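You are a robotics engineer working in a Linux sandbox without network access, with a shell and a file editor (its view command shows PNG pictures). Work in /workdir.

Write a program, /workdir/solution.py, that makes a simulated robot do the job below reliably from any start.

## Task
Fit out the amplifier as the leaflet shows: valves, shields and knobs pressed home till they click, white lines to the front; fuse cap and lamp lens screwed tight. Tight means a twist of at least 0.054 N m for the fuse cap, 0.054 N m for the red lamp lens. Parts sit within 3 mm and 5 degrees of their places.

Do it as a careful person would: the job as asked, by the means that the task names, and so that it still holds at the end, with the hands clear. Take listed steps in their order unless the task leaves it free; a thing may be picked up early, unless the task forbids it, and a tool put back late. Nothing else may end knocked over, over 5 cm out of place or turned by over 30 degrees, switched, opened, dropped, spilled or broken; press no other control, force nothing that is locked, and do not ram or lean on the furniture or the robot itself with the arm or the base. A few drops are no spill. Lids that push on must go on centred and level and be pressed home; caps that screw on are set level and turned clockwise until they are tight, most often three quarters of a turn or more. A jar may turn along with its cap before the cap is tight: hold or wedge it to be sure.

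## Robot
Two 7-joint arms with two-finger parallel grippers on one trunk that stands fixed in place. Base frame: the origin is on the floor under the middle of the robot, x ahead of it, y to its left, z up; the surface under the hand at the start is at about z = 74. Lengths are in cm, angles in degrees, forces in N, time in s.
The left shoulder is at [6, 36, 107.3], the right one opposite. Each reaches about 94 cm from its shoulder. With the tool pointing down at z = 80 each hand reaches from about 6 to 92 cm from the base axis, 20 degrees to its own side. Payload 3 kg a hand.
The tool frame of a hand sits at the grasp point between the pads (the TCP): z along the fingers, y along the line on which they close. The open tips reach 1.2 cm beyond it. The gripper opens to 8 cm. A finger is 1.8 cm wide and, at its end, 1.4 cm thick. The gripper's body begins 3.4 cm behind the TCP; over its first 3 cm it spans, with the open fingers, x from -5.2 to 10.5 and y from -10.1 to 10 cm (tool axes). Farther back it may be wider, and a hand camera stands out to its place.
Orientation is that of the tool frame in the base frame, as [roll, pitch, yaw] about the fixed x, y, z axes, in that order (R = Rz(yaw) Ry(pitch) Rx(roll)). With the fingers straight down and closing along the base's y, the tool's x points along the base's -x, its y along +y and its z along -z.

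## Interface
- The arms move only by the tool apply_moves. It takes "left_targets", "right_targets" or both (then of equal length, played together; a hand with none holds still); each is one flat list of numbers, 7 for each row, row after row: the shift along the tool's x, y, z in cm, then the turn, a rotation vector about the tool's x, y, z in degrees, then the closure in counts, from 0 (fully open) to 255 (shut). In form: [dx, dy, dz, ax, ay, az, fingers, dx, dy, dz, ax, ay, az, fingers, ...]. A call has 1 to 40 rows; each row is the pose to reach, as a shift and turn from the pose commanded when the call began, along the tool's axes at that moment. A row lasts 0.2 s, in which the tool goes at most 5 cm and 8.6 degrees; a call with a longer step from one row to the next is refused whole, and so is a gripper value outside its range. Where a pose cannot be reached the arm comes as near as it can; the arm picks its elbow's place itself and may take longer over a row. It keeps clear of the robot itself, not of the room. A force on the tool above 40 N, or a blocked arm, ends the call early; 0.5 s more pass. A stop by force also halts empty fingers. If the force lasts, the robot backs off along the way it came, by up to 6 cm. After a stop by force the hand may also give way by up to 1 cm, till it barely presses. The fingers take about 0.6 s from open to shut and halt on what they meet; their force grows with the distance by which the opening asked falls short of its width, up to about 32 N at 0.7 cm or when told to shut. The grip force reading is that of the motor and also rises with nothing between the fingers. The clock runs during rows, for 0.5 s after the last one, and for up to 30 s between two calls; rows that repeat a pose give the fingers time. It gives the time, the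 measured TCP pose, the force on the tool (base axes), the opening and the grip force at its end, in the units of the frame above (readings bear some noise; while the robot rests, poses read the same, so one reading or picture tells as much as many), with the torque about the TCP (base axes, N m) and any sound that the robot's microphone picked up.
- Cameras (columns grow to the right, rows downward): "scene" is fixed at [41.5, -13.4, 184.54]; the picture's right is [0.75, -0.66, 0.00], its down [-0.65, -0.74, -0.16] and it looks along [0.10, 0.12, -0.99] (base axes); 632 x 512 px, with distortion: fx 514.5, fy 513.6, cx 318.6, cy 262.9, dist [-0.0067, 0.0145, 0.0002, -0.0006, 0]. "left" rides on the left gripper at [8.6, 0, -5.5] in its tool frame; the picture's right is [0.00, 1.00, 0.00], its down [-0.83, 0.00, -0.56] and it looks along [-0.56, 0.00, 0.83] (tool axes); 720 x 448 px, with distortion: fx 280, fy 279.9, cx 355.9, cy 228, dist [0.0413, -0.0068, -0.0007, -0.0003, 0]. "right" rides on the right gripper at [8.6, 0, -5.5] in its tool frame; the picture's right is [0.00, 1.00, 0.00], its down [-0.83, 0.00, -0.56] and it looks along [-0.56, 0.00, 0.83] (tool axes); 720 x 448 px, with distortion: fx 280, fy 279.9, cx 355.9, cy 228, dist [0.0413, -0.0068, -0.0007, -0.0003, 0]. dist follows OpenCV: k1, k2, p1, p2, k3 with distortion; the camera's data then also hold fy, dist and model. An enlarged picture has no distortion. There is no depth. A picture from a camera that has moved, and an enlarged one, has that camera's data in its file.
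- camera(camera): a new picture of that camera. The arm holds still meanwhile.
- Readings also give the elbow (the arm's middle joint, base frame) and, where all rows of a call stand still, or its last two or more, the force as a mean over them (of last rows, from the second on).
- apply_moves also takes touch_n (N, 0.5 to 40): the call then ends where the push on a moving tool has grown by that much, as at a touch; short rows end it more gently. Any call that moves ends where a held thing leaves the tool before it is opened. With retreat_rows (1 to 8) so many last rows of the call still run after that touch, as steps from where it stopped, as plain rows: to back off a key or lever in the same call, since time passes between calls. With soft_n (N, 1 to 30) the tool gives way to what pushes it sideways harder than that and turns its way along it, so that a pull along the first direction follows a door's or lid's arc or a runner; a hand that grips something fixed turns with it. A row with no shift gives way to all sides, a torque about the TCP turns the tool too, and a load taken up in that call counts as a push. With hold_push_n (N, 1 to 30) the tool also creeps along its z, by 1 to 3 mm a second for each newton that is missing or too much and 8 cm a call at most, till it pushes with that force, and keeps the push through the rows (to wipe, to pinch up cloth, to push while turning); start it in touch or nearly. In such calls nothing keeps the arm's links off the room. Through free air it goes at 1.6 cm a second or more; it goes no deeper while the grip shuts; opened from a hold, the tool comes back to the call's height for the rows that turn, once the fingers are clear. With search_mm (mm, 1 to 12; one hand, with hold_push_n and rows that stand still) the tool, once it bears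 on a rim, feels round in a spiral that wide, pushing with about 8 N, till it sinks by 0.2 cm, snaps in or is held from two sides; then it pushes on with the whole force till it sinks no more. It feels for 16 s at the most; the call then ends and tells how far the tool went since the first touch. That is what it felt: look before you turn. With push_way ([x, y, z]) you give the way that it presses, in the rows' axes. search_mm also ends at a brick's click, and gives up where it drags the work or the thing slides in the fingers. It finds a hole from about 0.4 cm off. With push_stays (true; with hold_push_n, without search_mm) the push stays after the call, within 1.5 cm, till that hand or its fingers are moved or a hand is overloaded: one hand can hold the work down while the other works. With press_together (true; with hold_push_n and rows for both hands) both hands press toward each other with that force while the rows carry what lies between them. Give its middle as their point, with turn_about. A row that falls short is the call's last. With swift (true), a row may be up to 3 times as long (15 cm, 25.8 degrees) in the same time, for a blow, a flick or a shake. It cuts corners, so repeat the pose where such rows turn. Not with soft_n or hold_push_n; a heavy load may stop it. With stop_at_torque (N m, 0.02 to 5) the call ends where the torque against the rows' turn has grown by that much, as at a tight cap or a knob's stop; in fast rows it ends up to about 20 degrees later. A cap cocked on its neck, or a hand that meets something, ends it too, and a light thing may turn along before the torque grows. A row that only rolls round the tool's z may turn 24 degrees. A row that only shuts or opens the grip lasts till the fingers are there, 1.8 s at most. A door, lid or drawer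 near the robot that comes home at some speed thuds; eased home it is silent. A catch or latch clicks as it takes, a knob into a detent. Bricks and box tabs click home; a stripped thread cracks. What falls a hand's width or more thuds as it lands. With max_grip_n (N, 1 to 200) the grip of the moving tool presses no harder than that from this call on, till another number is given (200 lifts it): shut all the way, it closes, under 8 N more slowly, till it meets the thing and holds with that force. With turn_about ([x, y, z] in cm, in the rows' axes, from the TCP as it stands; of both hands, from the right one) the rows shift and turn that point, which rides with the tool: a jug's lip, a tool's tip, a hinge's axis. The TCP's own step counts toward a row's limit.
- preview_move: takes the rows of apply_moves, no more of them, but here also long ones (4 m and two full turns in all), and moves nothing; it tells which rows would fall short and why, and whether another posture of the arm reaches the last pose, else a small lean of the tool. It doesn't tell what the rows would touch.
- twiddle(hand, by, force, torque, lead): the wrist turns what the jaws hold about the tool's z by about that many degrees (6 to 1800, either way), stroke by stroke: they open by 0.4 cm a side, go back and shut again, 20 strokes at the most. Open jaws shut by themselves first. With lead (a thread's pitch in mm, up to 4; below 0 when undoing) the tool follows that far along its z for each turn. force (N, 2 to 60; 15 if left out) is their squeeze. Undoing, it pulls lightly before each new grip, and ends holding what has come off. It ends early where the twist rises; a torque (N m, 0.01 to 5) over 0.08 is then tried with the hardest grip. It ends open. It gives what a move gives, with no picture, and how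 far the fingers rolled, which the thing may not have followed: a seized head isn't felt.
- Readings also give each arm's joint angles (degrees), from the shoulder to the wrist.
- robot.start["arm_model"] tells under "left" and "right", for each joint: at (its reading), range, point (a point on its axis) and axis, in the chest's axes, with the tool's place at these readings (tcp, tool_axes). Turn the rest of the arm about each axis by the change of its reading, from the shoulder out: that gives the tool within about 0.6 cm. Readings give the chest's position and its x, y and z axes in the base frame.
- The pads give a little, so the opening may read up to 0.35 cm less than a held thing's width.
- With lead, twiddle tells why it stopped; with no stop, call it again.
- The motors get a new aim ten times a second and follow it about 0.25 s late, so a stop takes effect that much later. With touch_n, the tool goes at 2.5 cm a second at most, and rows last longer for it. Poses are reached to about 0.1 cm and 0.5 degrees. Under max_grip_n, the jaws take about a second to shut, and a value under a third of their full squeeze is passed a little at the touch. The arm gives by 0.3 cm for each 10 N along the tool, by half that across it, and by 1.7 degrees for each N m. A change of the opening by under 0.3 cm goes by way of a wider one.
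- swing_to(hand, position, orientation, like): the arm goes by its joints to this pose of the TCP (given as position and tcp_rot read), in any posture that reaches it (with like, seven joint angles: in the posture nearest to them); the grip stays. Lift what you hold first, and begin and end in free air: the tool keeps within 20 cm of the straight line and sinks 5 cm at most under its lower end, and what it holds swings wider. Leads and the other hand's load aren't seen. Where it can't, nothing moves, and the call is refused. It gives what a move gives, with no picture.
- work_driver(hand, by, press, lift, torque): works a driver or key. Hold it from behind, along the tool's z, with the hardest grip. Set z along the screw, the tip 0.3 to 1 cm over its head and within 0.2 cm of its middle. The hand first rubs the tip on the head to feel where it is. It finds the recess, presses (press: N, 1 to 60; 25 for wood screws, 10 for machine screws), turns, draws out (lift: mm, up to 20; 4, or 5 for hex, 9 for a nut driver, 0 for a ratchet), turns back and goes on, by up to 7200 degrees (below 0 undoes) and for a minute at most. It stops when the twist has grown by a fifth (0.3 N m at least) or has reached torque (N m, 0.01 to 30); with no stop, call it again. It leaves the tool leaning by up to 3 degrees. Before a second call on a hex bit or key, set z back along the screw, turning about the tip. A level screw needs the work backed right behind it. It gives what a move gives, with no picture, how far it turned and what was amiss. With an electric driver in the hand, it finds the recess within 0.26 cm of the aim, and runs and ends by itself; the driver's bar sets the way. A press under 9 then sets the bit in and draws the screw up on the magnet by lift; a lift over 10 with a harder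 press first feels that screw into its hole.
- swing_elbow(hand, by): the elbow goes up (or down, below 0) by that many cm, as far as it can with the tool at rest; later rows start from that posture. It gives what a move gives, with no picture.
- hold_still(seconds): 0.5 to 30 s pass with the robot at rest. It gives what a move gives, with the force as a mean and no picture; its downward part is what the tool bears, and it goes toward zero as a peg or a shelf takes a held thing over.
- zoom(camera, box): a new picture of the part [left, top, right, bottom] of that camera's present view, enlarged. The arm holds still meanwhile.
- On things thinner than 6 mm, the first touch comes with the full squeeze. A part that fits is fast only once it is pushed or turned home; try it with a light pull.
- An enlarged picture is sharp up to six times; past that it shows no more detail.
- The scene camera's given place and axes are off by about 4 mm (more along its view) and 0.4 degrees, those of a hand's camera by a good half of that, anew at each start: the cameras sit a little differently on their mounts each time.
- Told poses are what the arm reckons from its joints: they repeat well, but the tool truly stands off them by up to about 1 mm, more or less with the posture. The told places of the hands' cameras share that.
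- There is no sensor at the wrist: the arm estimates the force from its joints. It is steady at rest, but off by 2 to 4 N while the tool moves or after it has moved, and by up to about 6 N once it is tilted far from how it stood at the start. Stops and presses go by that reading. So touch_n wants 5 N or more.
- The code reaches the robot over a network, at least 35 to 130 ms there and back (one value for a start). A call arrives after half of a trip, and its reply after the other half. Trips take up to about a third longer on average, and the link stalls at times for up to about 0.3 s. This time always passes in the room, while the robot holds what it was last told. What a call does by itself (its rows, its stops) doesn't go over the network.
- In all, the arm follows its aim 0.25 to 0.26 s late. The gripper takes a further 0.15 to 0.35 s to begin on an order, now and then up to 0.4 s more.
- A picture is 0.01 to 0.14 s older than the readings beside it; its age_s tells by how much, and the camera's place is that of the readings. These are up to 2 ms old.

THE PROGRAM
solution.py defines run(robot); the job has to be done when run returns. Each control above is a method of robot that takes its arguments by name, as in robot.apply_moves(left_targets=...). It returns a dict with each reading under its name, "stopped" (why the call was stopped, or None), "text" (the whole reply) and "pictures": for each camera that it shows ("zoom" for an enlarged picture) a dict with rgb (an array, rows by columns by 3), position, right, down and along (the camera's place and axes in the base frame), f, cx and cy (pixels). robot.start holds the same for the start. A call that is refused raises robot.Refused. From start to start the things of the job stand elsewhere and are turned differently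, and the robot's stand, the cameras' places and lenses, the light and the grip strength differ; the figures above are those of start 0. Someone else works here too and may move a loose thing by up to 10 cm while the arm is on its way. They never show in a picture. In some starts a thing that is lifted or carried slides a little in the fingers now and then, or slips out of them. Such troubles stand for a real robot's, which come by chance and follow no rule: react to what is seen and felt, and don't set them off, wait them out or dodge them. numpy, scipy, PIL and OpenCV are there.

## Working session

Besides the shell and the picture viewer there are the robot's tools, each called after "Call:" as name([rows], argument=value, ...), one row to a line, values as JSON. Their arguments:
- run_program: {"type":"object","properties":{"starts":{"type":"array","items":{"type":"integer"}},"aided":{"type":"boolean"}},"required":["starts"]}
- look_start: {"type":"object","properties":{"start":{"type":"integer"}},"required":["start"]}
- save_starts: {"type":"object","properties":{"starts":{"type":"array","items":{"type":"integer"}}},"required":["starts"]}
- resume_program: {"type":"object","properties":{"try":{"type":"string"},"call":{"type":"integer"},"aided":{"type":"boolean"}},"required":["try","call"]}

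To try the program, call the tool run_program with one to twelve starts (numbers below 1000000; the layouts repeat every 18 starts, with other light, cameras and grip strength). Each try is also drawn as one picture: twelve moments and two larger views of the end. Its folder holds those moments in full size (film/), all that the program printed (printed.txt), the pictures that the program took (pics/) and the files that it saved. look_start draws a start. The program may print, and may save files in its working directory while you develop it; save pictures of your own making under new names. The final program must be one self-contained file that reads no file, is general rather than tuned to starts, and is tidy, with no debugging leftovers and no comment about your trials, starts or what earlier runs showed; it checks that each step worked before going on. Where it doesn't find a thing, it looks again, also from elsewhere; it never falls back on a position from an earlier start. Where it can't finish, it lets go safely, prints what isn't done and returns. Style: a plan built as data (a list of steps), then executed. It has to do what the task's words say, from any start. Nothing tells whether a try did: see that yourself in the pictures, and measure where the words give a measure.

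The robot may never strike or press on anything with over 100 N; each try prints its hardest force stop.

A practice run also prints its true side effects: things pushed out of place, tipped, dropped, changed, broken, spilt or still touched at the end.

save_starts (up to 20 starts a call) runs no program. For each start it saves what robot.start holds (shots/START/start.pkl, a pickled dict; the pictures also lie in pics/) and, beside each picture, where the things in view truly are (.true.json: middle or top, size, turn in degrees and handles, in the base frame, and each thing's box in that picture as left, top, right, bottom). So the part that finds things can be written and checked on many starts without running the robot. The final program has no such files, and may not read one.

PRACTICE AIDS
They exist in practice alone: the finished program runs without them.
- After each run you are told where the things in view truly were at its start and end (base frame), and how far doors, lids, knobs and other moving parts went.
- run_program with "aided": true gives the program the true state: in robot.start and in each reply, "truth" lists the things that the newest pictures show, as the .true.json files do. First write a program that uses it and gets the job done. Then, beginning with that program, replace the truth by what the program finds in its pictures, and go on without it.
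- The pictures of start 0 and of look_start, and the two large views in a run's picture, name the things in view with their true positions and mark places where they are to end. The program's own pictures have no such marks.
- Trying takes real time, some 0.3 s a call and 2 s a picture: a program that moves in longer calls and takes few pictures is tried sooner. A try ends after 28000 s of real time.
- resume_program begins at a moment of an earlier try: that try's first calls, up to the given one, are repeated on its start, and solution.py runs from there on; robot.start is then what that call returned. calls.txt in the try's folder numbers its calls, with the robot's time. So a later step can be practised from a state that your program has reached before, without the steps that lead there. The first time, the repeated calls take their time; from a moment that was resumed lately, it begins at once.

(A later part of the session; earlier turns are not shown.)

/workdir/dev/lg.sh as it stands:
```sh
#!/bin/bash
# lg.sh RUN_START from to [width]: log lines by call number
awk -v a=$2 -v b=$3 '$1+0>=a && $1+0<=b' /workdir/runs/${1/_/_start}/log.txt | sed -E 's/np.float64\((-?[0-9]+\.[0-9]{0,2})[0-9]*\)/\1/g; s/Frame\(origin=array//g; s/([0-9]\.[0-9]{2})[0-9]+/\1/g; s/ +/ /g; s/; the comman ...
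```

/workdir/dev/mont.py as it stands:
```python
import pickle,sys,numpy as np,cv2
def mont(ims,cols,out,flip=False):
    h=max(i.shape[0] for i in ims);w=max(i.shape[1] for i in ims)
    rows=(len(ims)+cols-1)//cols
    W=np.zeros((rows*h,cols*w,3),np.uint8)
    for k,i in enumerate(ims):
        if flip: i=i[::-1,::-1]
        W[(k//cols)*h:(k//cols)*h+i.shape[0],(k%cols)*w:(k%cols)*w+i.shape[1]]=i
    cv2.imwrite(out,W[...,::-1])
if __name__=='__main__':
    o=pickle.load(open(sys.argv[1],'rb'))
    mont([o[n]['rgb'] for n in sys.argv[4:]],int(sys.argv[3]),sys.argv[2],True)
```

```bash
cd /workdir && dev/lg.sh 029_905 0 1200 200 | grep -v -E "ease|RAISE|MEM" | head -130
```

```text
33 SWING r [ 16. 37. 22. 92. -22. 55. -73.] [ 25. 8. 4. 116. -1. 56. -54.] 5s strain 0.0
72 SWING l [ 9. 29. 22. 105. -21. 50. -78.] [ 2. 1. 21. 126. -0. 53. -54.] 5s strain 0.2
75 right ([65.98, 4.05, 74.01]), yaw=0.27) [-0.04 -0.13 0.16 -0.26 0.18 -0.36]
75 left ([65.99, 3.99, 74. ]), yaw=0.13) [-0.24 0.08 -0.06 0.03 -0.1 -0.11]
75 ([58.17, 30.34, 74. ]), yaw=29.93) ([87.94, -3.27, 74. ]), yaw=-1.0) ([65.84, 63.49, 74. ]), yaw=0.13)
75 PARTS eld[ 71.9 -24.8]/0 eld[ 79.7 -31.2]/0 eld[ 77.8 -20.9]/0 nob[46.4 -8. ]/-42 nob[ 49.6 -24. ]/-2 nob[ 62.4 -18.3]/103 nob[ 66.8 -32.8]/-38 nob[ 65. -26.6]/-23 cap[ 71. -15.6]/0 ens[ 73.4 -31.4
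75 FETCH power valve left m2.3 [60.21 38.43 74.4 ] turn 30 yaw 30>0 lean 0 roll 0 open 3.9 tilt 0>0 -> [65.39 1.29 79.7 ] t=139
79 sight 1.17 [0.21 0.11 0. ]
90 gap 2.91 37.8 [ 5. 24. -7. 128. 7. 28. 22.]
96 DROP [65.11 3.37 93. ]
96 PRINT Trouble with the power valve: dropped.
97 ELBOW 39.61
135 AGAIN 38 [([65.98, 4.05, 74.01]), yaw=0.27), ([65.99, 3.99, 74. ]), yaw=0.13)] ([58.17, 30.34, 74. ]), yaw=29.93)
147 EXAMINE 43 power [60.21 38.43 79.5 ] turn 30 tilt 0 => -0.01 power [59.67 39.72 74.75] turn 34 tilt 82 []
160 EXAMINE 48 power [62.23 9.45 84.7 ] turn 0 tilt 0 => 0.68 power [62.23 9.13 81.43] turn 274 tilt 94 [([62.2, 9.1, 81.2], 94, 92)]
160 FETCH power valve left m2.0 [62.59 4.05 81.76] turn 274 yaw -86>-135 lean 0 roll -1 open 3.9 tilt 94>90 -> [40.34 20.32 75.5 ] t=340
172 gap 2.82 38.1 [ 8. 35. 18. 111. -20. 36. -47.]
178 push False 0.46[-3 0 6] end 0.46
182 SWING l [ -9. 13. 21. 155. -34. 13. -90.] [ -3. -34. 12. 159. 8. 55. 2.] 9s strain 0.0
195 ELBOW 41.69
195 SWING l [ 25. -6. -9. 163. 21. 17. -63.] [ 21. -34. -13. 159. -9. 55. 16.] 6s strain 0.0
198 EXAMINE 53 power [43.94 23.94 75.5 ] turn -135 tilt 90 => 1.08 power [44.05 24.26 75.72] turn -132 tilt 92 [([44.1, 24.1, 75.6], 44, 92)]
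198 FETCH power valve left m2.3 [66.27 41.93 74.4 ] turn 30 yaw 30>0 lean 0 roll 0 open 3.9 tilt 0>0 -> [65.39 1.29 79.7 ] t=435
201 sight 1.11 [0.21 0. 0. ]
212 gap 2.94 38.2 [ -7. 31. 1. 114. -2. 35. 26.]
222 joints [19. 35. 13. 93. -9. 53. 36.]
223 T hover inhand [ 0.12 -0.04 -2.94] dyaw -0 tilt 1 | vs [0.11 0.01] foot 9.3 turn 0
241 ! ['heard: snap']
243 push True 1.30[-1 3 4] 1.13[-1 3 4] 1.04[-0 4 6] 0.95[-2 4 7] 0.84[-2 3 8] 0.71[-0 4 6] 0.62[-3 4 10] 0.58[-3 4 13] 0.54[-3 6 13] 0.50[-2 5 14] 0.45[-1 6 16] 0.43[-2 4 17] 0.07[-1 4 13]* 0.07[-2 5
250 TURN -0.11 True [([65.5, 1.3, 84.8], 0, 1)]
250 FETCH power valve left m2.1 [40.61 20.49 75.94] turn -132 yaw 48>-135 lean 0 roll 0 open 3.9 tilt 92>90 -> [47.54 27.55 75.5 ] t=508
262 gap 2.85 38.0 [ 19. 21. -1. 153. 1. 6. 64.]
270 push False 0.30[-3 1 4] end 0.30
284 SWING l [ -2. -7. 21. 162. 30. 18. -70.] [ 21. -34. -12. 159. -9. 55. 15.] 6s strain 0.0
287 EXAMINE 61 power [43.94 23.94 75.5 ] turn 45 tilt 90 => 1.13 power [43.94 23.94 75.72] turn 45 tilt 92 [([44.0, 24.0, 75.6], -136, 92)]
287 FETCH power valve left m1.2 [47.56 27.52 75.94] turn 45 yaw -135>15 lean -45 roll 0 open 3.9 tilt 92>0 -> [65.41 -4.41 79.7 ] t=580
300 gap 2.88 37.6 [ 30. 24. 4. 148. -93. 45. -13.]
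303 ! ['heard: thud']
306 DROP [ 54.2 7.95 102. ]
306 PRINT Trouble with the power valve: dropped.
345 AGAIN 74 [([65.98, 4.05, 74.01]), yaw=0.27), ([65.99, 3.99, 74. ]), yaw=0.13)] ([58.17, 30.34, 74. ]), yaw=29.93)
357 SWING l [ -4. -7. 22. 162. 30. 18. -70.] [ 21. -34. -13. 159. -9. 55. 16.] 6s strain 0.0
360 EXAMINE 79 power [43.94 23.94 75.72] turn 45 tilt 92 => -0.36 power [41.9 24.15 78.43] turn 45 tilt 0 []
362 SWING l [ 11. -6. 9. 161. -21. 21. 80.] [ -3. -34. 11. 159. 8. 55. 2.] 15s strain 0.0
372 EXAMINE 83 power [33.58 16.85 79.1 ] turn 0 tilt 0 => 1.18 power [33.15 16.74 75.94] turn 72 tilt 95 [([33.2, 16.9, 75.6], 65, 93)]
372 FETCH power valve left m1.1 [34.77 21.56 76.38] turn 72 yaw -109>15 lean -45 roll 0 open 3.9 tilt 95>0 -> [65.41 -4.41 79.7 ] t=777
377 gap 2.76 37.6 [ 35. 27. 18. 142. -54. 58. -7.]
380 SWING l [ 34. 21. 19. 144. -51. 60. -11.] [ 19. -37. 1. 161. 1. 56. -21.] 7s strain 0.1
389 joints [ 22. 35. 21. 101. -87. 48. 117.]
390 T hover inhand [ 0.42 0.01 -3.21] dyaw -112 tilt 3 | vs [0.39 0.11] foot 9.1 turn -97
398 push False 1.48[-0 -2 7] 1.47[-2 0 8] 1.47[-3 -1 12] end 1.47
404 push False 1.49[0 1 5] 1.49[-1 0 7] 1.49[-0 1 10] end 1.49
411 push False 1.55[-2 -0 4] 1.49[-1 -0 4] 1.49[-2 0 8] 1.49[-2 1 10] 1.49[-2 1 13] end 1.49
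418 push False 1.48[0 1 6] 1.49[-0 2 7] 1.48[0 1 11] end 1.48
425 push False 1.47[-1 1 4] 1.47[-1 1 6] 1.47[-1 2 11] end 1.47
432 push False 1.48[1 2 4] 1.48[2 1 6] 1.48[-1 -0 11] end 1.48
439 push False 1.48[-1 -1 5] 1.48[-2 -0 6] 1.47[-1 1 9] end 1.47
446 push False 1.47[-2 -0 5] 1.47[-1 -1 6] 1.46[-1 1 9] end 1.46
454 push False 1.50[-1 1 5] 1.50[-1 -0 8] 1.49[-1 1 10] end 1.49
462 push False 1.48[0 -2 6] 1.48[0 -2 8] 1.47[-1 -2 11] end 1.47
470 push False 1.49[1 0 4] 1.48[0 1 7] 1.48[-1 3 9] 1.48[-1 2 14] end 1.48
478 push False 1.49[1 3 4] 1.48[-1 1 8] 1.48[-1 3 11] 1.48[-1 2 13] end 1.48
485 push False 1.58[4 -2 -2] 1.46[-0 -0 6] 1.46[-1 0 9] end 1.46
509 push False 0.62[5 1 -1] 0.41[5 -0 0] 0.29[4 3 -2] 0.13[1 3 4] 0.14[3 3 5] 0.13[1 3 11] 0.13[2 3 13] 0.13[1 4 12] 0.13[1 4 16] 0.12[1 4 19] 0.12[-0 4 22] 0.11[1 5 24] 0.09[1 5 26] end 0.09
516 TURN None False []
518 SWING l [ 31. 24. 7. 111. -38. 30. 68.] [ 31. 6. 0. 118. -0. 55. 32.] 5s strain 0.0
529 PRINT Trouble with the power valve: the fingers did not close on it.
548 SWING r [ 47. 33. -28. 79. 21. 92. 17.] [ 28. -1. -4. 125. 0. 56. 24.] 5s strain 0.0
571 AGAIN 98 [([65.98, 4.05, 74.01]), yaw=0.27), ([65.99, 3.99, 74. ]), yaw=0.13)] ([58.17, 30.34, 74. ]), yaw=29.93)
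580 SWING r [ 7. 25. 25. 109. -24. 40. 46.] [ 11. 3. 14. 123. -1. 54. 25.] 5s strain 0.0
585 SWING r [ 4. 27. 23. 106. -3. 43. -54.] [ 19. 3. 4. 123. -0. 54. -30.] 5s strain 0.0
588 EXAMINE 103 power [65.41 -4.41 84.8 ] turn -165 tilt 0 => 0.28 power [65.41 -0.77 80.27] turn 90 tilt 88 []
590 SWING r [ 14. 41. 18. 79. -10. 72. -167.] [ 13. 9. 12. 116. -2. 56. -112.] 14s strain 0.0
602 SWING r [ 8. 26. 19. 106. -0. 44. -56.] [ 9. 3. 14. 122. -1. 54. -29.] 4s strain 0.2
605 EXAMINE 108 power [65.41 -4.41 84.8 ] turn -165 tilt 0 => 0.27 power [65.51 -0.88 80.2 ] turn 88 tilt 88 []
619 SWING l [ 51. 31. -25. 101. 17. 41. -1.] [ 25. 9. 0. 115. -0. 56. 11.] 5s strain 0.0
622 EXAMINE 113 power [68.75 1.94 84.7 ] turn 0 tilt 0 => 0.65 power [68.64 1.4 81.1 ] turn 266 tilt 90 [([68.6, 1.3, 81.2], -92, 92), ([65.5, 1.3, 84.8], 0, 1)]
632 EXAMINE 117 power [71.7 -2.03 84.7 ] turn 0 tilt 0 => 0.16 power [72.24 -0.85 80.57] turn 264 tilt 82 []
635 SWING r [-14. -37. 22. 156. 15. 60. -4.] [ 22. -36. -13. 157. -9. 59. 16.] 4s strain 0.0
643 SWING r [ 12. 25. 22. 109. -22. 40. 47.] [ 15. 3. 11. 123. -1. 54. 27.] 5s strain 0.0
648 SWING r [ 8. 27. 21. 106. -2. 42. -52.] [ 23. 3. 2. 122. 0. 54. -29.] 5s strain 0.0
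651 EXAMINE 122 power [64.24 -2.16 84.7 ] turn 0 tilt 0 => 0.25 power [67.66 -0.44 81.77] turn 488 tilt 65 [([65.5, 1.3, 84.8], 0, 1)]
651 FETCH power valve left m1.4 [68.29 -3.69 81.1 ] turn 266 yaw 53>-135 lean -18 roll 7 open 5.9 tilt 90>90 -> [47.54 27.55 75.5 ] t=1278
664 PRINT Trouble with the power valve: the fingers did not close on it.
665 ! ["stopped in row 4 (left hand): the force on the tool changed by as much as was asked; the commanded pose now lies on the row's line, as far along as the tool got"]
706 AGAIN 135 [([65.98, 4.05, 74.01]), yaw=0.27), ([65.99, 3.99, 74. ]), yaw=0.13)] ([58.17, 30.34, 74. ]), yaw=29.93)
715 SWING r [ 4. 36. 31. 96. -22. 44. 3.] [ 26. 11. 1. 113. -0. 56. -1.] 5s strain 0.0
721 EXAMINE 140 power [68.64 1.4 81.1 ] turn 266 tilt 90 => 0.57 power [68.54 1.29 81.32] turn 615 tilt 92 [([68.5, 1.2, 81.2], -102, 92), ([65.2, 1.3, 84.9], -6, 3)]
732 SWING l [ 42. 37. -21. 89. 27. 57. -90.] [ 24. 10. 0. 113. -0. 56. -46.] 5s strain 0.0
738 EXAMINE 145 power [68.65 1.89 84.7 ] turn 0 tilt 0 => 0.74 power [68.54 1.25 81.1 ] turn 255 tilt 90 [([68.5, 1.2, 81.2], -102, 92), ([65.2, 1.3, 84.9], -6, 3)]
738 FETCH power valve right m1.5 [67.22 -3.68 81.1 ] turn 255 yaw 53>0 lean -17 roll 7 open 5.9 tilt 90>90 -> [ 38.99 -38.08 75.5 ] t=1515
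739 ELBOW 48.89
752 PRINT Trouble with the power valve: the fingers did not close on it.
753 ! ["stopped in row 5 (right hand): the force on the tool changed by as much as was asked; the commanded pose now lies on the row's line, as far along as the tool got"]
777 SWING l [ 40. -40. -30. 156. -22. 62. 27.] [ 8. -35. 0. 157. 0. 58. 9.] 3s strain 0.0
795 AGAIN 158 [([65.98, 4.05, 74.01]), yaw=0.27), ([65.99, 3.99, 74. ]), yaw=0.13)] ([58.17, 30.34, 74. ]), yaw=29.93)
801 SWING r [ 21. 38. 17. 85. -24. 57. 87.] [ 29. 13. 0. 109. 0. 58. 58.] 5s strain 0.0
809 SWING r [ 6. 44. 29. 80. -11. 61. -87.] [ 26. 14. -0. 108. 0. 58. -60.] 5s strain 0.0
812 EXAMINE 163 power [68.54 1.25 81.1 ] turn 255 tilt 90 => 0.63 power [68.54 1.25 81.21] turn 254 tilt 91 [([68.5, 1.1, 81.2], -103, 92), ([65.1, 1.3, 84.9], -7, 3)]
826 SWING l [ 59. 34. -34. 101. 24. 42. -5.] [ 25. 8. 0. 116. -0. 56. 11.] 5s strain 0.0
829 EXAMINE 168 power [68.56 1.93 84.7 ] turn 0 tilt 0 => 0.72 power [68.56 1.18 81.21] turn 253 tilt 91 [([68.5, 1.1, 81.2], -103, 92), ([65.1, 1.3, 84.9], -7, 3)]
829 FETCH power valve right m1.4 [67.09 -3.7 81.32] turn 253 yaw 54>0 lean -17 roll 6 open 5.9 tilt 91>90 -> [ 38.99 -38.08 75.5 ] t=1753
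841 PRINT Trouble with the power valve: the fingers did not close on it.
842 ! ["stopped in row 5 (right hand): the force on the tool changed by as much as was asked; the commanded pose now lies on the row's line, as far along as the tool got"]
882 AGAIN 181 [([65.98, 4.05, 74.01]), yaw=0.27), ([65.99, 3.99, 74. ]), yaw=0.13)] ([58.17, 30.34, 74. ]), yaw=29.93)
891 SWING r [ 8. 34. 25. 98. -17. 42. 0.] [ 26. 11. 1. 112. -0. 57. -1.] 5s strain 0.0
897 EXAMINE 186 power [68.56 1.18 81.21] turn 253 tilt 91 => 0.57 power [68.56 1.29 81.21] turn 256 tilt 91 [([68.6, 1.1, 81.2], -101, 92), ([65.2, 1.3, 84.9], -4, 3)]
905 SWING l [ 42. 51. -22. 62. 14. 79. -197.] [ 27. 15. -1. 106. 0. 59. -133.] 6s strain 0.0
913 SWING l [ 50. 31. -23. 101. 16. 41. -1.] [ 25. 8. 0. 115. -0. 56. 12.] 5s strain 0.0
916 EXAMINE 191 power [68.65 1.85 84.7 ] turn 0 tilt 0 => 0.70 power [68.65 1.32 81.32] turn 255 tilt 92 [([68.6, 1.1, 81.2], -101, 92), ([65.2, 1.3, 84.9], -4, 3)]
916 FETCH power valve left m1.5 [67.33 -3.6 81.54] turn 255 yaw 52>-135 lean -16 roll 11 open 5.9 tilt 92>90 -> [47.54 27.55 75.5 ] t=1986
932 PRINT Trouble with the power valve: the fingers did not close on it.
933 ! ["stopped in row 5 (left hand): the force on the tool changed by as much as was asked; the commanded pose now lies on the row's line, as far along as the tool got"]
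974 AGAIN 204 [([65.98, 4.05, 74.01]), yaw=0.27), ([65.99, 3.99, 74. ]), yaw=0.13)] ([58.17, 30.34, 74. ]), yaw=29.93)
980 SWING r [ 22. 38. 16. 85. -23. 57. 87.] [ 28. 13. 1. 109. -0. 58. 58.] 5s strain 0.0
988 SWING r [ 6. 44. 29. 79. -11. 61. -87.] [ 25. 14. 0. 107. 0. 59. -60.] 5s strain 0.0
991 EXAMINE 209 power [68.65 1.32 81.32] turn 255 tilt 92 => 0.60 power [68.65 1.21 81.32] turn 256 tilt 92 [([68.6, 1.1, 81.2], -101, 92), ([65.1, 1.3, 84.9], -4, 3)]
1002 SWING l [ 40. 36. -19. 89. 25. 57. -89.] [ 24. 10. -0. 113. -0. 56. -46.] 5s strain 0.0
1008 EXAMINE 214 power [68.6 1.86 84.7 ] turn 0 tilt 0 => 0.71 power [68.6 1.22 81.21] turn 256 tilt 91 [([68.6, 1.1, 81.2], -101, 92), ([65.1, 1.3, 84.9], -4, 3)]
1008 FETCH power valve right m1.5 [67.41 -3.74 81.32] turn 256 yaw 54>0 lean -17 roll 6 open 5.9 tilt 91>90 -> [ 38.99 -38.08 75.5 ] t=2219
1018 PRINT Trouble with the power valve: the fingers did not close on it.
1018 PRINT GAVE UP the power valve could not be fitted
1019 ! ["stopped in row 4 (right hand): the force on the tool changed by as much as was asked; the commanded pose now lies on the row's line, as far along as the tool got"]
1021 FETCH rectifier left m2.2 [54.14 34.94 74.4 ] turn 30 yaw -180>-210 lean -5 roll 0 open 3.9 tilt 0>0 -> [ 65.42 -10.11 79.7 ] t=2278
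1022 PRINT Trouble with the rectifier: the right hand was held up (None).
1044 SWING l [ 40. -40. -30. 156. -22. 62. 27.] [ 8. -35. 0. 157. 0. 59. 8.] 3s strain 0.0
1062 AGAIN 227 [([65.98, 4.05, 74.01]), yaw=0.27), ([65.99, 3.99, 74. ]), yaw=0.13)] ([58.17, 30.34, 74. ]), yaw=29.93)
1074 EXAMINE 232 rectif[54.14 34.94 78.7 ] turn 30 tilt 0 => 1.36 rectif[54.25 34.94 78.82] turn 30 tilt 0 [([54.3, 35.0, 78.7], 30, 0)]
1074 FETCH rectifier left m2.2 [54.25 34.94 74.52] turn 30 yaw -180>-210 lean -5 roll 0 open 3.9 tilt 0>0 -> [ 65.42 -10.11 79.7 ] t=2384
1076 SWING l [ -2. 5. 8. 141. -19. 34. 101.] [ 7. -30. 0. 156. 0. 54. 18.] 13s strain 0.0
```

View /workdir/runs/029_start905/film.png

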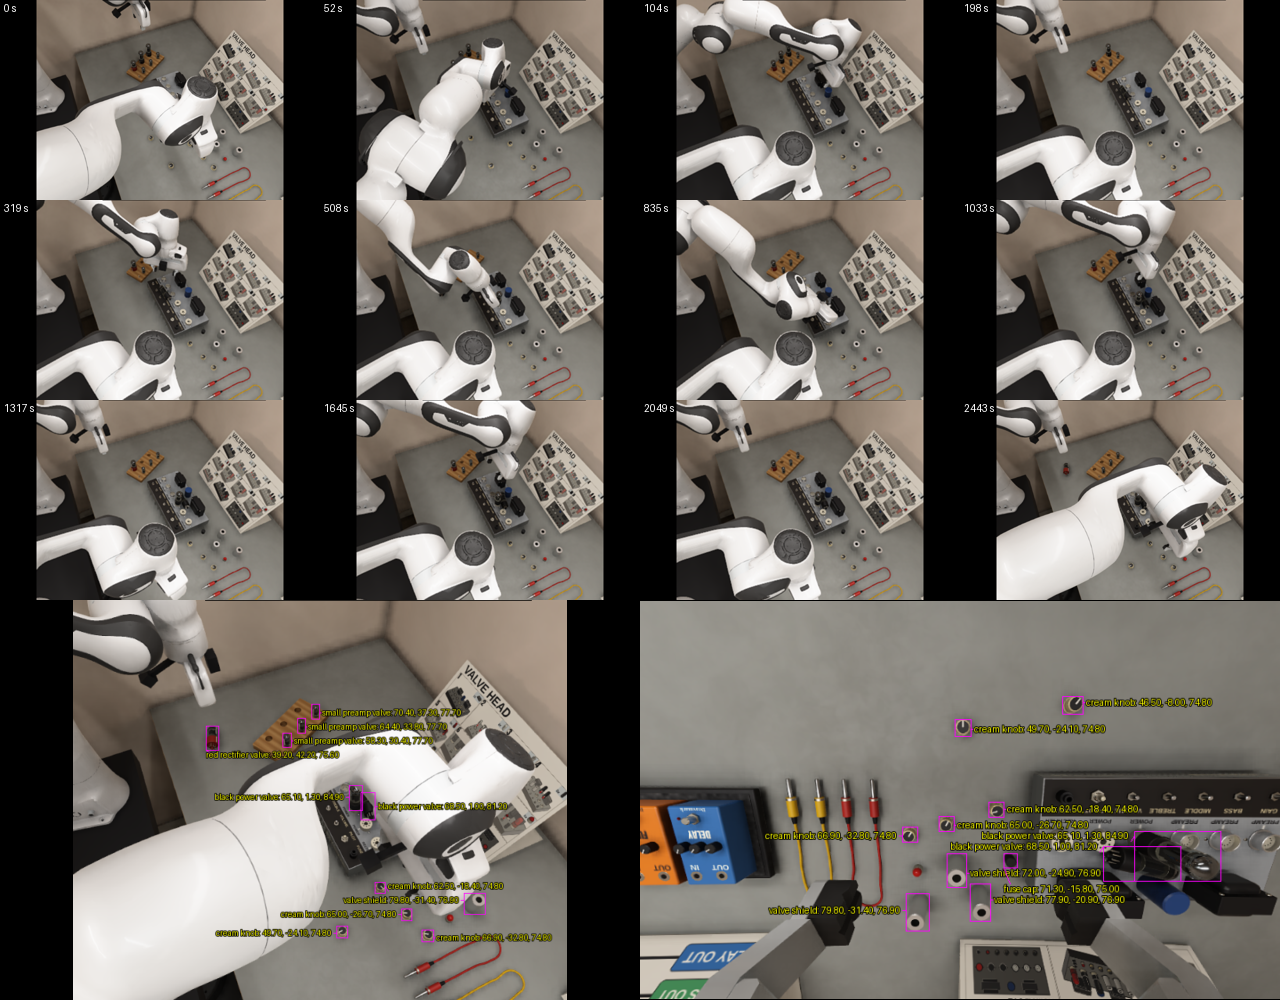

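```bash
cd /workdir && dev/lg.sh 029_905 1074 1200 200 | grep -v -E "ease|RAISE|MEM|SWING"; echo; dev/lg.sh 029_915 0 1200 200 | grep -v -E "ease|RAISE|MEM|ELBOW|AGAIN" | awk '!/SWING/ || ($1>190 && $1<420)' | head -90
```

```text
1074 EXAMINE 232 rectif[54.14 34.94 78.7 ] turn 30 tilt 0 => 1.36 rectif[54.25 34.94 78.82] turn 30 tilt 0 [([54.3, 35.0, 78.7], 30, 0)]
1074 FETCH rectifier left m2.2 [54.25 34.94 74.52] turn 30 yaw -180>-210 lean -5 roll 0 open 3.9 tilt 0>0 -> [ 65.42 -10.11 79.7 ] t=2384
1080 sight 1.38 [-0.11 0. -0. ]
1091 gap 2.85 38.1 [ 12. 19. -9. 143. 11. 13. -187.]
1093 ! ['stopped in row 7 (left hand): the held thing left the tool']
1093 PRINT Trouble with the rectifier: the left hand was held up (stopped in row 7 (left hand): the held thing left the tool).
1101 Traceback (most recent call last):

73 PRINT Looking again: the sockets or the fingers are not seen clearly.
148 right ([66.03, -5.99, 74.05]), yaw=0.35) [ 0.32 0.29 0.03 0.12 0.16 -0.37]
148 left ([66.02, -5.98, 74. ]), yaw=0.04) [ 0.01 0.03 0.1 -0.1 -0.19 -0.17]
148 ([59.94, 19.92, 74. ]), yaw=11.12) ([83.88, -2.39, 74. ]), yaw=13.0) ([65.97, 53.52, 74. ]), yaw=0.04)
148 PARTS eld[ 86.2 -29.3]/0 eld[ 77.9 -30.8]/0 eld[ 84.4 -36.8]/0 nob[ 49. -21.2]/38 nob[ 60.2 -30.8]/-28 nob[ 53.8 -38.6]/-25 nob[ 50.3 -30.4]/24 nob[ 70. -33.2]/-160 cap[ 78.5 -36.2]/0 ens[ 47. -26
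148 FETCH preamp valve left m2.3 [59.94 19.92 75.1 ] turn 11 yaw -74>-85 lean 0 roll 0 open 3.0 tilt 0>0 -> [65.41 -2.78 79.7 ] t=272
151 sight 1.32 [ 0.08 -0.07 0. ]
162 gap 2.09 20.2 [ 24. 31. -6. 123. 7. 26. -62.]
168 DROP [63.61 4.67 89. ]
168 PRINT Trouble with the preamp valve: dropped.
171 FETCH preamp valve left m2.3 [59.94 19.92 75.1 ] turn 11 yaw -74>-85 lean 0 roll 0 open 3.0 tilt 0>0 -> [65.41 -2.78 79.7 ] t=326
175 sight -0.04 [-0.08 0.52 0. ]
175 PRINT Trouble with the preamp valve: it is not where it was seen.
232 EXAMINE 68 preamp[59.94 19.92 77.75] turn 11 tilt 0 => 0.03 preamp[59.94 21.8 75.8 ] turn 89 tilt 106 []
234 SWING l [ 23. 17. -7. 124. 3. 39. 94.] [ 14. -14. -1. 142. 0. 51. 50.] 14s strain 0.0
246 SWING l [ 45. 22. -16. 115. 2. 36. 28.] [ 42. -0. -18. 127. -1. 54. 24.] 4s strain 0.0
249 EXAMINE 73 preamp[63.96 5.56 82.25] turn 0 tilt 0 => 1.09 preamp[63.73 4.96 82.25] turn 0 tilt 0 [([63.7, 4.9, 82.2], 3, 0)]
249 FETCH preamp valve right m2.3 [63.73 4.96 79.6 ] turn 0 yaw 0>0 lean 0 roll 0 open 3.0 tilt 0>0 -> [65.41 -2.8 79.75] t=494
251 PRINT Trouble with the preamp valve: the left arm does not take a better posture.
253 SWING l [ 29. 3. -1. 123. -0. 54. 68.] [ 8. -15. 12. 142. 4. 52. 38.] 4s strain 0.0
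293 SWING l [30. 37. -1. 87. 12. 58. 73.] [ 37. 10. -9. 113. 2. 57. 63.] 6s strain 0.0
306 EXAMINE 91 preamp[63.73 4.96 82.25] turn 0 tilt 0 => 0.98 preamp[63.73 4.89 82.25] turn 0 tilt 0 [([63.7, 4.9, 82.2], 3, 0)]
306 FETCH preamp valve right m2.3 [63.73 4.89 79.6 ] turn 0 yaw 0>0 lean 0 roll 0 open 3.0 tilt 0>0 -> [65.41 -2.8 79.75] t=614
308 PRINT Trouble with the preamp valve: the left arm does not take a better posture.
310 SWING l [ 47. -0. -22. 127. -0. 54. 25.] [ 6. -18. 12. 146. 5. 52. 14.] 4s strain 0.0
350 SWING l [28. 37. 3. 87. 10. 58. 75.] [ 39. 10. -12. 114. 3. 57. 62.] 7s strain 0.0
363 EXAMINE 109 preamp[63.73 4.89 82.25] turn 0 tilt 0 => 1.00 preamp[63.66 4.89 82.25] turn 0 tilt 0 [([63.7, 4.9, 82.2], 3, 0)]
363 FETCH preamp valve right m2.3 [63.66 4.89 79.6 ] turn 0 yaw 0>0 lean 0 roll 0 open 3.0 tilt 0>0 -> [65.41 -2.8 79.75] t=735
365 PRINT Trouble with the preamp valve: the left arm does not take a better posture.
367 SWING l [ 45. 0. -21. 126. 0. 54. 25.] [ 6. -18. 11. 146. 5. 52. 14.] 4s strain 0.0
407 SWING l [28. 37. 2. 87. 10. 58. 74.] [ 40. 10. -12. 113. 3. 56. 62.] 7s strain 0.0
420 EXAMINE 127 preamp[63.66 4.89 82.25] turn 0 tilt 0 => 1.01 preamp[63.66 4.89 82.25] turn 0 tilt 0 [([63.7, 4.9, 82.2], 3, 0)]
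420 FETCH preamp valve right m2.3 [63.66 4.89 79.6 ] turn 0 yaw 0>0 lean 0 roll 0 open 3.0 tilt 0>0 -> [65.41 -2.8 79.75] t=857
422 PRINT Trouble with the preamp valve: the left arm does not take a better posture.
477 EXAMINE 145 preamp[63.66 4.89 82.25] turn 0 tilt 0 => 1.02 preamp[63.73 4.89 82.25] turn 0 tilt 0 [([63.7, 4.9, 82.2], 3, 0)]
477 FETCH preamp valve right m2.3 [63.73 4.89 79.6 ] turn 0 yaw 0>0 lean 0 roll 0 open 3.0 tilt 0>0 -> [65.41 -2.8 79.75] t=978
479 PRINT Trouble with the preamp valve: the left arm does not take a better posture.
479 PRINT GAVE UP the preamp valve could not be fitted
479 FETCH power valve left m2.2 [64.47 26.93 74.4 ] turn 11 yaw -19>-30 lean 10 roll 0 open 3.9 tilt 0>0 -> [ 65.42 -14.38 79.7 ] t=989
482 sight 1.26 [0.11 0. 0. ]
493 gap 2.88 20.0 [ 25. 28. -15. 124. 24. 20. -28.]
496 ! ['heard: thud']
499 DROP [61.89 18.99 93. ]
499 PRINT Trouble with the power valve: dropped.
553 EXAMINE 164 power [64.47 26.93 79.5 ] turn 11 tilt 0 => 0.02 power [67.8 28.43 82.7 ] turn 11 tilt 0 []
568 EXAMINE 169 power [54.99 21.73 80.9 ] turn 0 tilt 0 => 1.02 power [55.95 20.98 77.41] turn 328 tilt 91 [([56.0, 20.9, 77.4], -31, 92)]
568 FETCH power valve left m2.2 [71.34 28.28 74.4 ] turn 11 yaw -19>-30 lean 10 roll 0 open 3.9 tilt 0>0 -> [ 65.42 -14.38 79.7 ] t=1167
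571 sight 1.31 [0.11 0. 0. ]
575 gap 2.88 19.6 [ 13. 36. -6. 110. 13. 26. -22.]
585 joints [42. 47. -2. 74. -1. 50. 11.]
586 T hover inhand [-0.03 0.02 -2.99] dyaw 30 tilt 1 | vs [0.08 0.08] foot 9.3 turn 0
606 ! ['heard: snap']
608 push True 0.95[-2 -1 4] 0.84[-3 -0 5] 0.62[-2 -0 5] 0.59[-2 1 6] 0.50[-2 -0 8] 0.47[-1 0 10] 0.47[-3 0 11] 0.44[-3 -1 13] 0.41[-3 0 15] 0.37[-3 -0 16] 0.34[-1 -0 17] -0.03[-1 -2 14]* -0.03[-5 0 18
615 TURN -0.86 True [([65.5, -14.4, 84.8], -1, 1)]
615 FETCH power valve left m1.5 [60.3 18.31 77.52] turn 328 yaw -31>-180 lean -20 roll 1 open 3.9 tilt 91>90 -> [38.91 6. 75.5 ] t=1236
627 gap 3.17 19.8 [ 26. 35. -8. 112. 1. 53. -14.]
637 push False 0.18[-0 1 6] end 0.18
652 EXAMINE 177 power [44.01 6.01 75.5 ] turn -180 tilt 90 => 1.18 power [44.22 5.79 75.61] turn -180 tilt 91 [([44.1, 5.8, 75.6], 179, 92)]
652 FETCH preamp valve right m2.1 [66.81 21.27 75.1 ] turn 11 yaw 206>0 lean -20 roll 0 open 3.0 tilt 0>0 -> [ 44.05 -47.99 74. ] t=1308
659 sight 1.69 [ 0. -0.07 0. ]
663 gap 2.05 19.8 [ 36. 70. 13. 56. -27. 38. -148.]
673 push False -0.03[0 -0 4] end -0.03
675 PRINT Trouble with the fuse: none can be reached.
727 EXAMINE 196 fuse[55.82 19.11 75.9 ] turn 11 tilt 0 => 0.83 fuse[55.87 19.11 75.9 ] turn 11 tilt 0 [([55.9, 19.1, 75.9], 12, 0)]
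727 PRINT Trouble with the fuse: none can be reached.
781 EXAMINE 214 fuse[55.87 19.11 75.9 ] turn 11 tilt 0 => 0.84 fuse[55.87 19.11 75.82] turn 11 tilt 0 [([55.9, 19.1, 75.9], 12, 0)]
781 PRINT Trouble with the fuse: none can be reached.
837 EXAMINE 232 fuse[55.87 19.11 75.82] turn 11 tilt 0 => 0.84 fuse[55.87 19.11 75.82] turn 11 tilt 0 [([55.9, 19.1, 75.9], 12, 0)]
837 PRINT Trouble with the fuse: none can be reached.
891 EXAMINE 250 fuse[55.87 19.11 75.82] turn 11 tilt 0 => 0.84 fuse[55.87 19.16 75.82] turn 11 tilt 0 [([55.9, 19.1, 75.9], 12, 0)]
891 PRINT Trouble with the fuse: none can be reached.
945 EXAMINE 268 fuse[55.87 19.16 75.82] turn 11 tilt 0 => 0.81 fuse[55.87 19.11 75.82] turn 11 tilt 0 [([55.9, 19.1, 75.9], 12, 0)]
957 EXAMINE 272 fuse[42.63 7.98 75.6 ] turn 0 tilt 0 => 0.39 fuse[45.24 7.49 74.44] turn 170 tilt 85 []
971 EXAMINE 277 fuse[64.79 29.27 77.4 ] turn 0 tilt 0 => 0.44 fuse[65.69 30.04 74.9 ] turn 12 tilt 90 []
988 EXAMINE 282 fuse[ 65.86 -11.3 81.2 ] turn 0 tilt 0 => 0.28 fuse[ 66.71 -12.65 81.2 ] turn 0 tilt 0 []
1005 EXAMINE 287 fuse[47.53 7.83 75.6 ] turn 0 tilt 0 => 0.43 fuse[45.46 7.38 74.47] turn -2 tilt 84 []
1023 EXAMINE 292 fuse[71.64 33.15 75.6 ] turn 0 tilt 0 => 0.46 fuse[73.4 31.76 74.3 ] turn 10 tilt 90 []
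1037 EXAMINE 296 fuse[64.49 31.64 75.6 ] turn 0 tilt 0 => 0.61 fuse[64.85 30.02 75.8 ] turn 12 tilt 90 []
1051 EXAMINE 300 fuse[42.41 3.87 75.6 ] turn 0 tilt 0 => 0.41 fuse[41.73 3.96 75.12] turn -2 tilt 90 []
1069 EXAMINE 305 fuse[63.71 7.15 81.2 ] turn 0 tilt 0 => 0.48 fuse[62.45 9.22 80. ] turn 92 tilt 86 []
1083 EXAMINE 310 fuse[71.74 30.56 77.4 ] turn 0 tilt 0 => 0.52 fuse[72.28 31.51 75.8 ] turn 12 tilt 89 []
1083 PRINT Trouble with the fuse: none can be reached.
1086 PRINT Trouble with the fuse: none can be reached.
1086 PRINT GAVE UP the fuse could not be fitted
1086 FETCH knob right m2.3 [ 48.95 -21.2 74. ] turn 38 yaw 38>0 lean 0 roll 0 open 3.0 tilt 0>0 -> [59.13 -6.14 79.95] t=2377
1101 Traceback (most recent call last):
 File "solution.py", line 2187, in run
 try: _run(Spy(robot))
 ~~~~^^^^^^^^^^^^
 File "solution.py", line 2221, in _run
```

```bash
cd /workdir && cat dev/d1.py; cat dev/sm.py
```

```text
# ---- dev hooks: log to log.txt, snaps to out.pkl
import pickle,traceback,time
np.set_printoptions(precision=2,suppress=True,linewidth=200)
TN={PREAMP:'small preamp valve',SHIELD:'valve shield',POWER:'black power valve',RECTIFIER:'red rectifier valve',FUSE:'fuse',CAP:'fuse cap',LENS:'red lamp lens',KNOB:'cream knob'}
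LOG=open('log.txt','w'); OUT=[]; NC=[0]; LIMIT=[2000]; EY=[38]
def log(*a): print(NC[0],*a,file=LOG,flush=True)
def extra(r): return [l for l in r['text'].split('\n') if not l.startswith(('left_','right_','chest','clock','left joints','right joints','stops so far','hardest press')) and 'mean' not in l and l]
class Spy:
    def __init__(s,r): s.r=r; s.start=r.start; s.Refused=r.Refused; s.last=None; s.tag=''
    def __getattr__(s,n):
        def f(**k):
            if NC[0]>LIMIT[0]: raise SystemError('watchdog')
            r=getattr(s.r,n)(**k); NC[0]+=1; s.last=r
            if n not in('camera','zoom') and extra(r): log('   !',extra(r))
            if 'left_elbow' in r and r['left_elbow'][1]>EY[0]+.5: EY[0]=r['left_elbow'][1]; log('  ELBOW',EY[0])
            return r
        return f
def keep(a,v,p):
    OUT.append((a.robot.tag+' %d'%NC[0],dict(jpg=cv2.imencode('.jpg',np.asarray(p['rgb']),[cv2.IMWRITE_JPEG_QUALITY,96,cv2.IMWRITE_JPEG_SAMPLING_FACTOR,cv2.IMWRITE_JPEG_SAMPLING_FACTOR_444])[1],f=v.focal[0],fy=v.focal[1],cx=v.centre[0],cy=v.centre[1],dist=v.dist,tcp=v.hand.point,R=v.hand.axes,gap=v.gap,mount=a.mount,side=a.side,truth=a.robot.last.get('truth'),amp=a.amp and (a.amp.origin,a.amp.yaw)))); return v
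_l,_la=Arm.look,Arm.look_at
Arm.look=lambda a:keep(a,_l(a),a.robot.last['pictures'][a.side])
Arm.look_at=lambda a,*k:keep(a,_la(a,*k),a.robot.last['pictures']['zoom'])
def true(a,kind,near,tag):
    a.robot.tag=tag+' '+kind.name[:5]; a.look_at(a.pose.point-UP*(1+2*(kind.tips>3)) if tag!='after' else near,4.5)
    a.robot.tag=''
    if 'truth' not in a.robot.last: return
    T=[t for t in a.robot.last['truth'] if t['name']==TN[kind] and np.hypot(*(np.array(t['centre'])-near)[:2])<3]
    if not T: T=[t for t in a.robot.camera(camera='scene')['truth'] if t['name']==TN[kind] and np.hypot(*(np.array(t['centre'])-near)[:2])<3]
    for t in T[:1]: log('  T',tag,'inhand',Frame(a.pose.point,a.pose.yaw).from_base(t['centre']),'dyaw %.0f'%wrap(t['yaw']+90-a.pose.yaw),'tilt',t['tilt'],'| vs',(t['centre']-near)[:2],'foot %.1f'%(t['foot_top_z'][0]-74),'turn %.0f'%wrap(t['yaw']+90))
_f=Job.fetch
def fetch(j,c):
    log('FETCH',c.part.kind.name,c.arm.side,'m%.1f'%c.merit,c.part.foot,'turn %.0f'%c.part.turn,'yaw %.0f>%.0f lean %.0f roll %.0f open %.1f'%(c.pick.yaw,c.place.yaw,c.pick.lean,c.pick.roll,c.opening),'tilt %.0f>%.0f'%(c.part.tilt,c.goal.tilt),'->',c.goal.foot,'t=%.0f'%c.arm.readings['clock'])
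    c.arm.robot.tag='pre '+c.part.kind.name[:5]; r=_f(j,c); log('  gap' if r else '  REPLAN',c.arm.gap,c.arm.read('grip_force'),c.arm.read('joint angles').round()); return r
Job.fetch=fetch
_h=hover
def hover(j,c):
    _h(j,c); log('  joints',c.arm.read('joint angles').round()); true(c.arm,c.part.kind,c.goal.foot,'hover')
_p=push_down
def push_down(a,seat,force,*k,**kw):
    s=a.send; o=[]; f0=a.force
    def send(p,**k):
        r=s(p,**k); f=a.force-f0
        if np.abs(f).max()>3.5 or extra(r): o.append('%.2f[%.0f %.0f %.0f]%s'%(a.pose.point[2]-seat.point[2],*f,'*'*bool(extra(r))))
        return r
    a.send=send
    try: r=_p(a,seat,force,*k,**kw)
    finally: del a.send
    log('  push',a.clicked,*o,'end %.2f'%(a.pose.point[2]-seat.point[2])); return r
_r=Job.release
def release(j):
    c=j.held; _r(j); c.arm.robot.tag='line '+c.part.kind.name[:5]
Job.release=release
_so=Arm.set_out
def set_out(a,g,gap,solids,*k):
    q=a.read('joint angles'); n=NC[0]; t=a.readings['clock']; c=_so(a,g,gap,solids,*k); s=a.linkage.strain(a.read('joint angles'),[a.aim,*c],solids)
    if NC[0]>n or s>.5: log('  SWING',a.side[0],q.round(),a.read('joint angles').round(),'%.0fs strain %.1f'%(a.readings['clock']-t,s))
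    return c
Arm.set_out=set_out
_ti=Trouble.__init__
def _tinit(s,*a): _ti(s,*a); log('  RAISE',*a)
Trouble.__init__=_tinit
_s=Job.survey
def survey(j,w):
    _s(j,w)
    for a in j.arms: log(a.side,a.amp,a.mount)
    log(j.room.rack,j.room.leaflet,j.room.wall); log('PARTS',*['%s%s/%.0f'%(p.kind.name[-3:],p.foot[:2].round(1),p.turn) for p in j.room.parts if p.kind in LOOSE_KINDS and not p.fitted]); state(j)
Job.survey=survey
def state(j,**k):
    r=j.room; OUT.append(('state',dict(k,amp=(r.amp.origin,r.amp.yaw),rack=(r.rack.origin,r.rack.yaw),leaflet=(r.leaflet.origin,r.leaflet.yaw),mounts={a.side:a.mount for a in j.arms},parts=[(p.kind.name,p.foot,p.turn,p.fitted) for p in r.parts],tilts=[p.tilt for p in r.parts])))
def P(p): return p and '%s%s turn %.0f tilt %.0f'%(p.kind.name[:6],p.middle,p.turn,p.tilt)
def truths(kind,near,d=4):
    return [(t['centre'],round(wrap(t['yaw']+90)),t['tilt']) for t in OUT[-1][1].get('truth') or [] if t['name']==TN[kind] and np.hypot(*(t['centre']-near)[:2])<d]
_ex=Job.examine
def examine(j,g):
    state(j,guess=(g.kind.name,g.foot,g.turn,g.tilt)); j.arms[0].robot.tag='exam'; s,p=_ex(j,g); log('  EXAMINE',len(OUT),P(g),'=> %.2f'%s,P(p),truths(g.kind,g.middle)); return s,p
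Job.examine=examine
_lg=Job.look_again
def look_again(j):
    state(j); j.arms[0].robot.tag='again'; v=_lg(j); log('  AGAIN',len(OUT),[a.amp for a in j.arms],j.room.rack); return v
Job.look_again=look_again
_m=match
def match(v,p,r,reach):
    s,q=_m(v,p,r,reach)
    if reach==.8: log('  sight %.2f'%s,q.foot-p.foot)
    return s,q
_stu=Job.sight_turn
def sight_turn(j,a,p):
    t=_stu(j,a,p); log('  TURN',t,a.clicked,truths(p.kind,p.foot,1.5)); return t
Job.sight_turn=sight_turn
_tg=Arm.tug
def tug(a):
    t=_tg(a); log('  TUG',t); return t
Arm.tug=tug
_eo=Arm.ease_off
def ease_off(a):
    f=a.force; g=a.pose.point-a.aim.point; _eo(a); log('  ease',g,f.round(),a.force.round())
Arm.ease_off=ease_off
_print=print
def print(*a,**k):
    _print(*a,**k)
    if not k: log('PRINT',*a)
_run=run
def run(robot):
    try: _run(Spy(robot))
    except Exception as e: log(traceback.format_exc()); _print('CRASH',repr(e))
    finally: import resource; u=resource.getrusage(0); log('MEM',u.ru_maxrss//1024,'CPU',round(u.ru_utime)); pickle.dump(OUT,open('out.pkl','wb'))
# montage of snaps: sm.py cols scale RUN:idx,idx|RUN:name ...
import sys,pickle,cv2,numpy as np
from mont import mont
def load(run):
    O=pickle.load(open(f'/workdir/runs/{run}/out.pkl','rb'))
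    for n,p in O:
        if 'jpg' in p: p['rgb']=cv2.imdecode(p['jpg'],1)
    return O
if __name__=='__main__':
    s=float(sys.argv[2]); ims=[]
    for a in sys.argv[3:]:
        run,sel=a.split(':'); O=load(run.replace('_','_start'))
        I=[int(i) for i in sel.split(',')] if sel[-1].isdigit() else [i for i,o in enumerate(O) if any(w in o[0] for w in sel.split(','))]
        for i in I:
            im=O[i][1]['rgb'][::-1,::-1].astype(float); im=np.clip(im/np.percentile(im,85)*150,0,255).astype(np.uint8)
            im=cv2.resize(im,(int(720*s),int(448*s)),interpolation=cv2.INTER_AREA); cv2.putText(im,f'{run} {i} {O[i][0]}',(3,14),0,.45,(0,255,0),1); ims.append(im)
    mont(ims,int(sys.argv[1]),'/workdir/v/a.png')
```

```bash
cd /workdir && dev/lg.sh 029_915 166 176 260; dev/lg.sh 029_915 249 253 260; sed -n '168,172p;250,254p' runs/029_start915/calls.txt | cut -c1-400
```

```text
168 DROP [63.61 4.67 89. ]
168 RAISE dropped
168 PRINT Trouble with the preamp valve: dropped.
171 RAISE the left arm does not take a better posture
171 FETCH preamp valve left m2.3 [59.94 19.92 75.1 ] turn 11 yaw -74>-85 lean 0 roll 0 open 3.0 tilt 0>0 -> [65.41 -2.78 79.7 ] t=326
175 sight -0.04 [-0.08 0.52 0. ]
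175 RAISE it is not where it was seen
175 PRINT Trouble with the preamp valve: it is not where it was seen.
249 EXAMINE 73 preamp[63.96 5.56 82.25] turn 0 tilt 0 => 1.09 preamp[63.73 4.96 82.25] turn 0 tilt 0 [([63.7, 4.9, 82.2], 3, 0)]
249 FETCH preamp valve right m2.3 [63.73 4.96 79.6 ] turn 0 yaw 0>0 lean 0 roll 0 open 3.0 tilt 0>0 -> [65.41 -2.8 79.75] t=494
251 RAISE the left arm does not take a better posture
251 PRINT Trouble with the preamp valve: the left arm does not take a better posture.
253 SWING l [ 29. 3. -1. 123. -0. 54. 68.] [ 8. -15. 12. 142. 4. 52. 38.] 4s strain 0.0
168 321.1 s apply_moves
169 322.3 s apply_moves
170 325.4 s apply_moves
171 326.5 s swing_to
172 332.0 s apply_moves
250 503.7 s apply_moves
251 505.3 s swing_to
252 508.2 s apply_moves
253 509.5 s swing_to
254 512.2 s apply_moves
```

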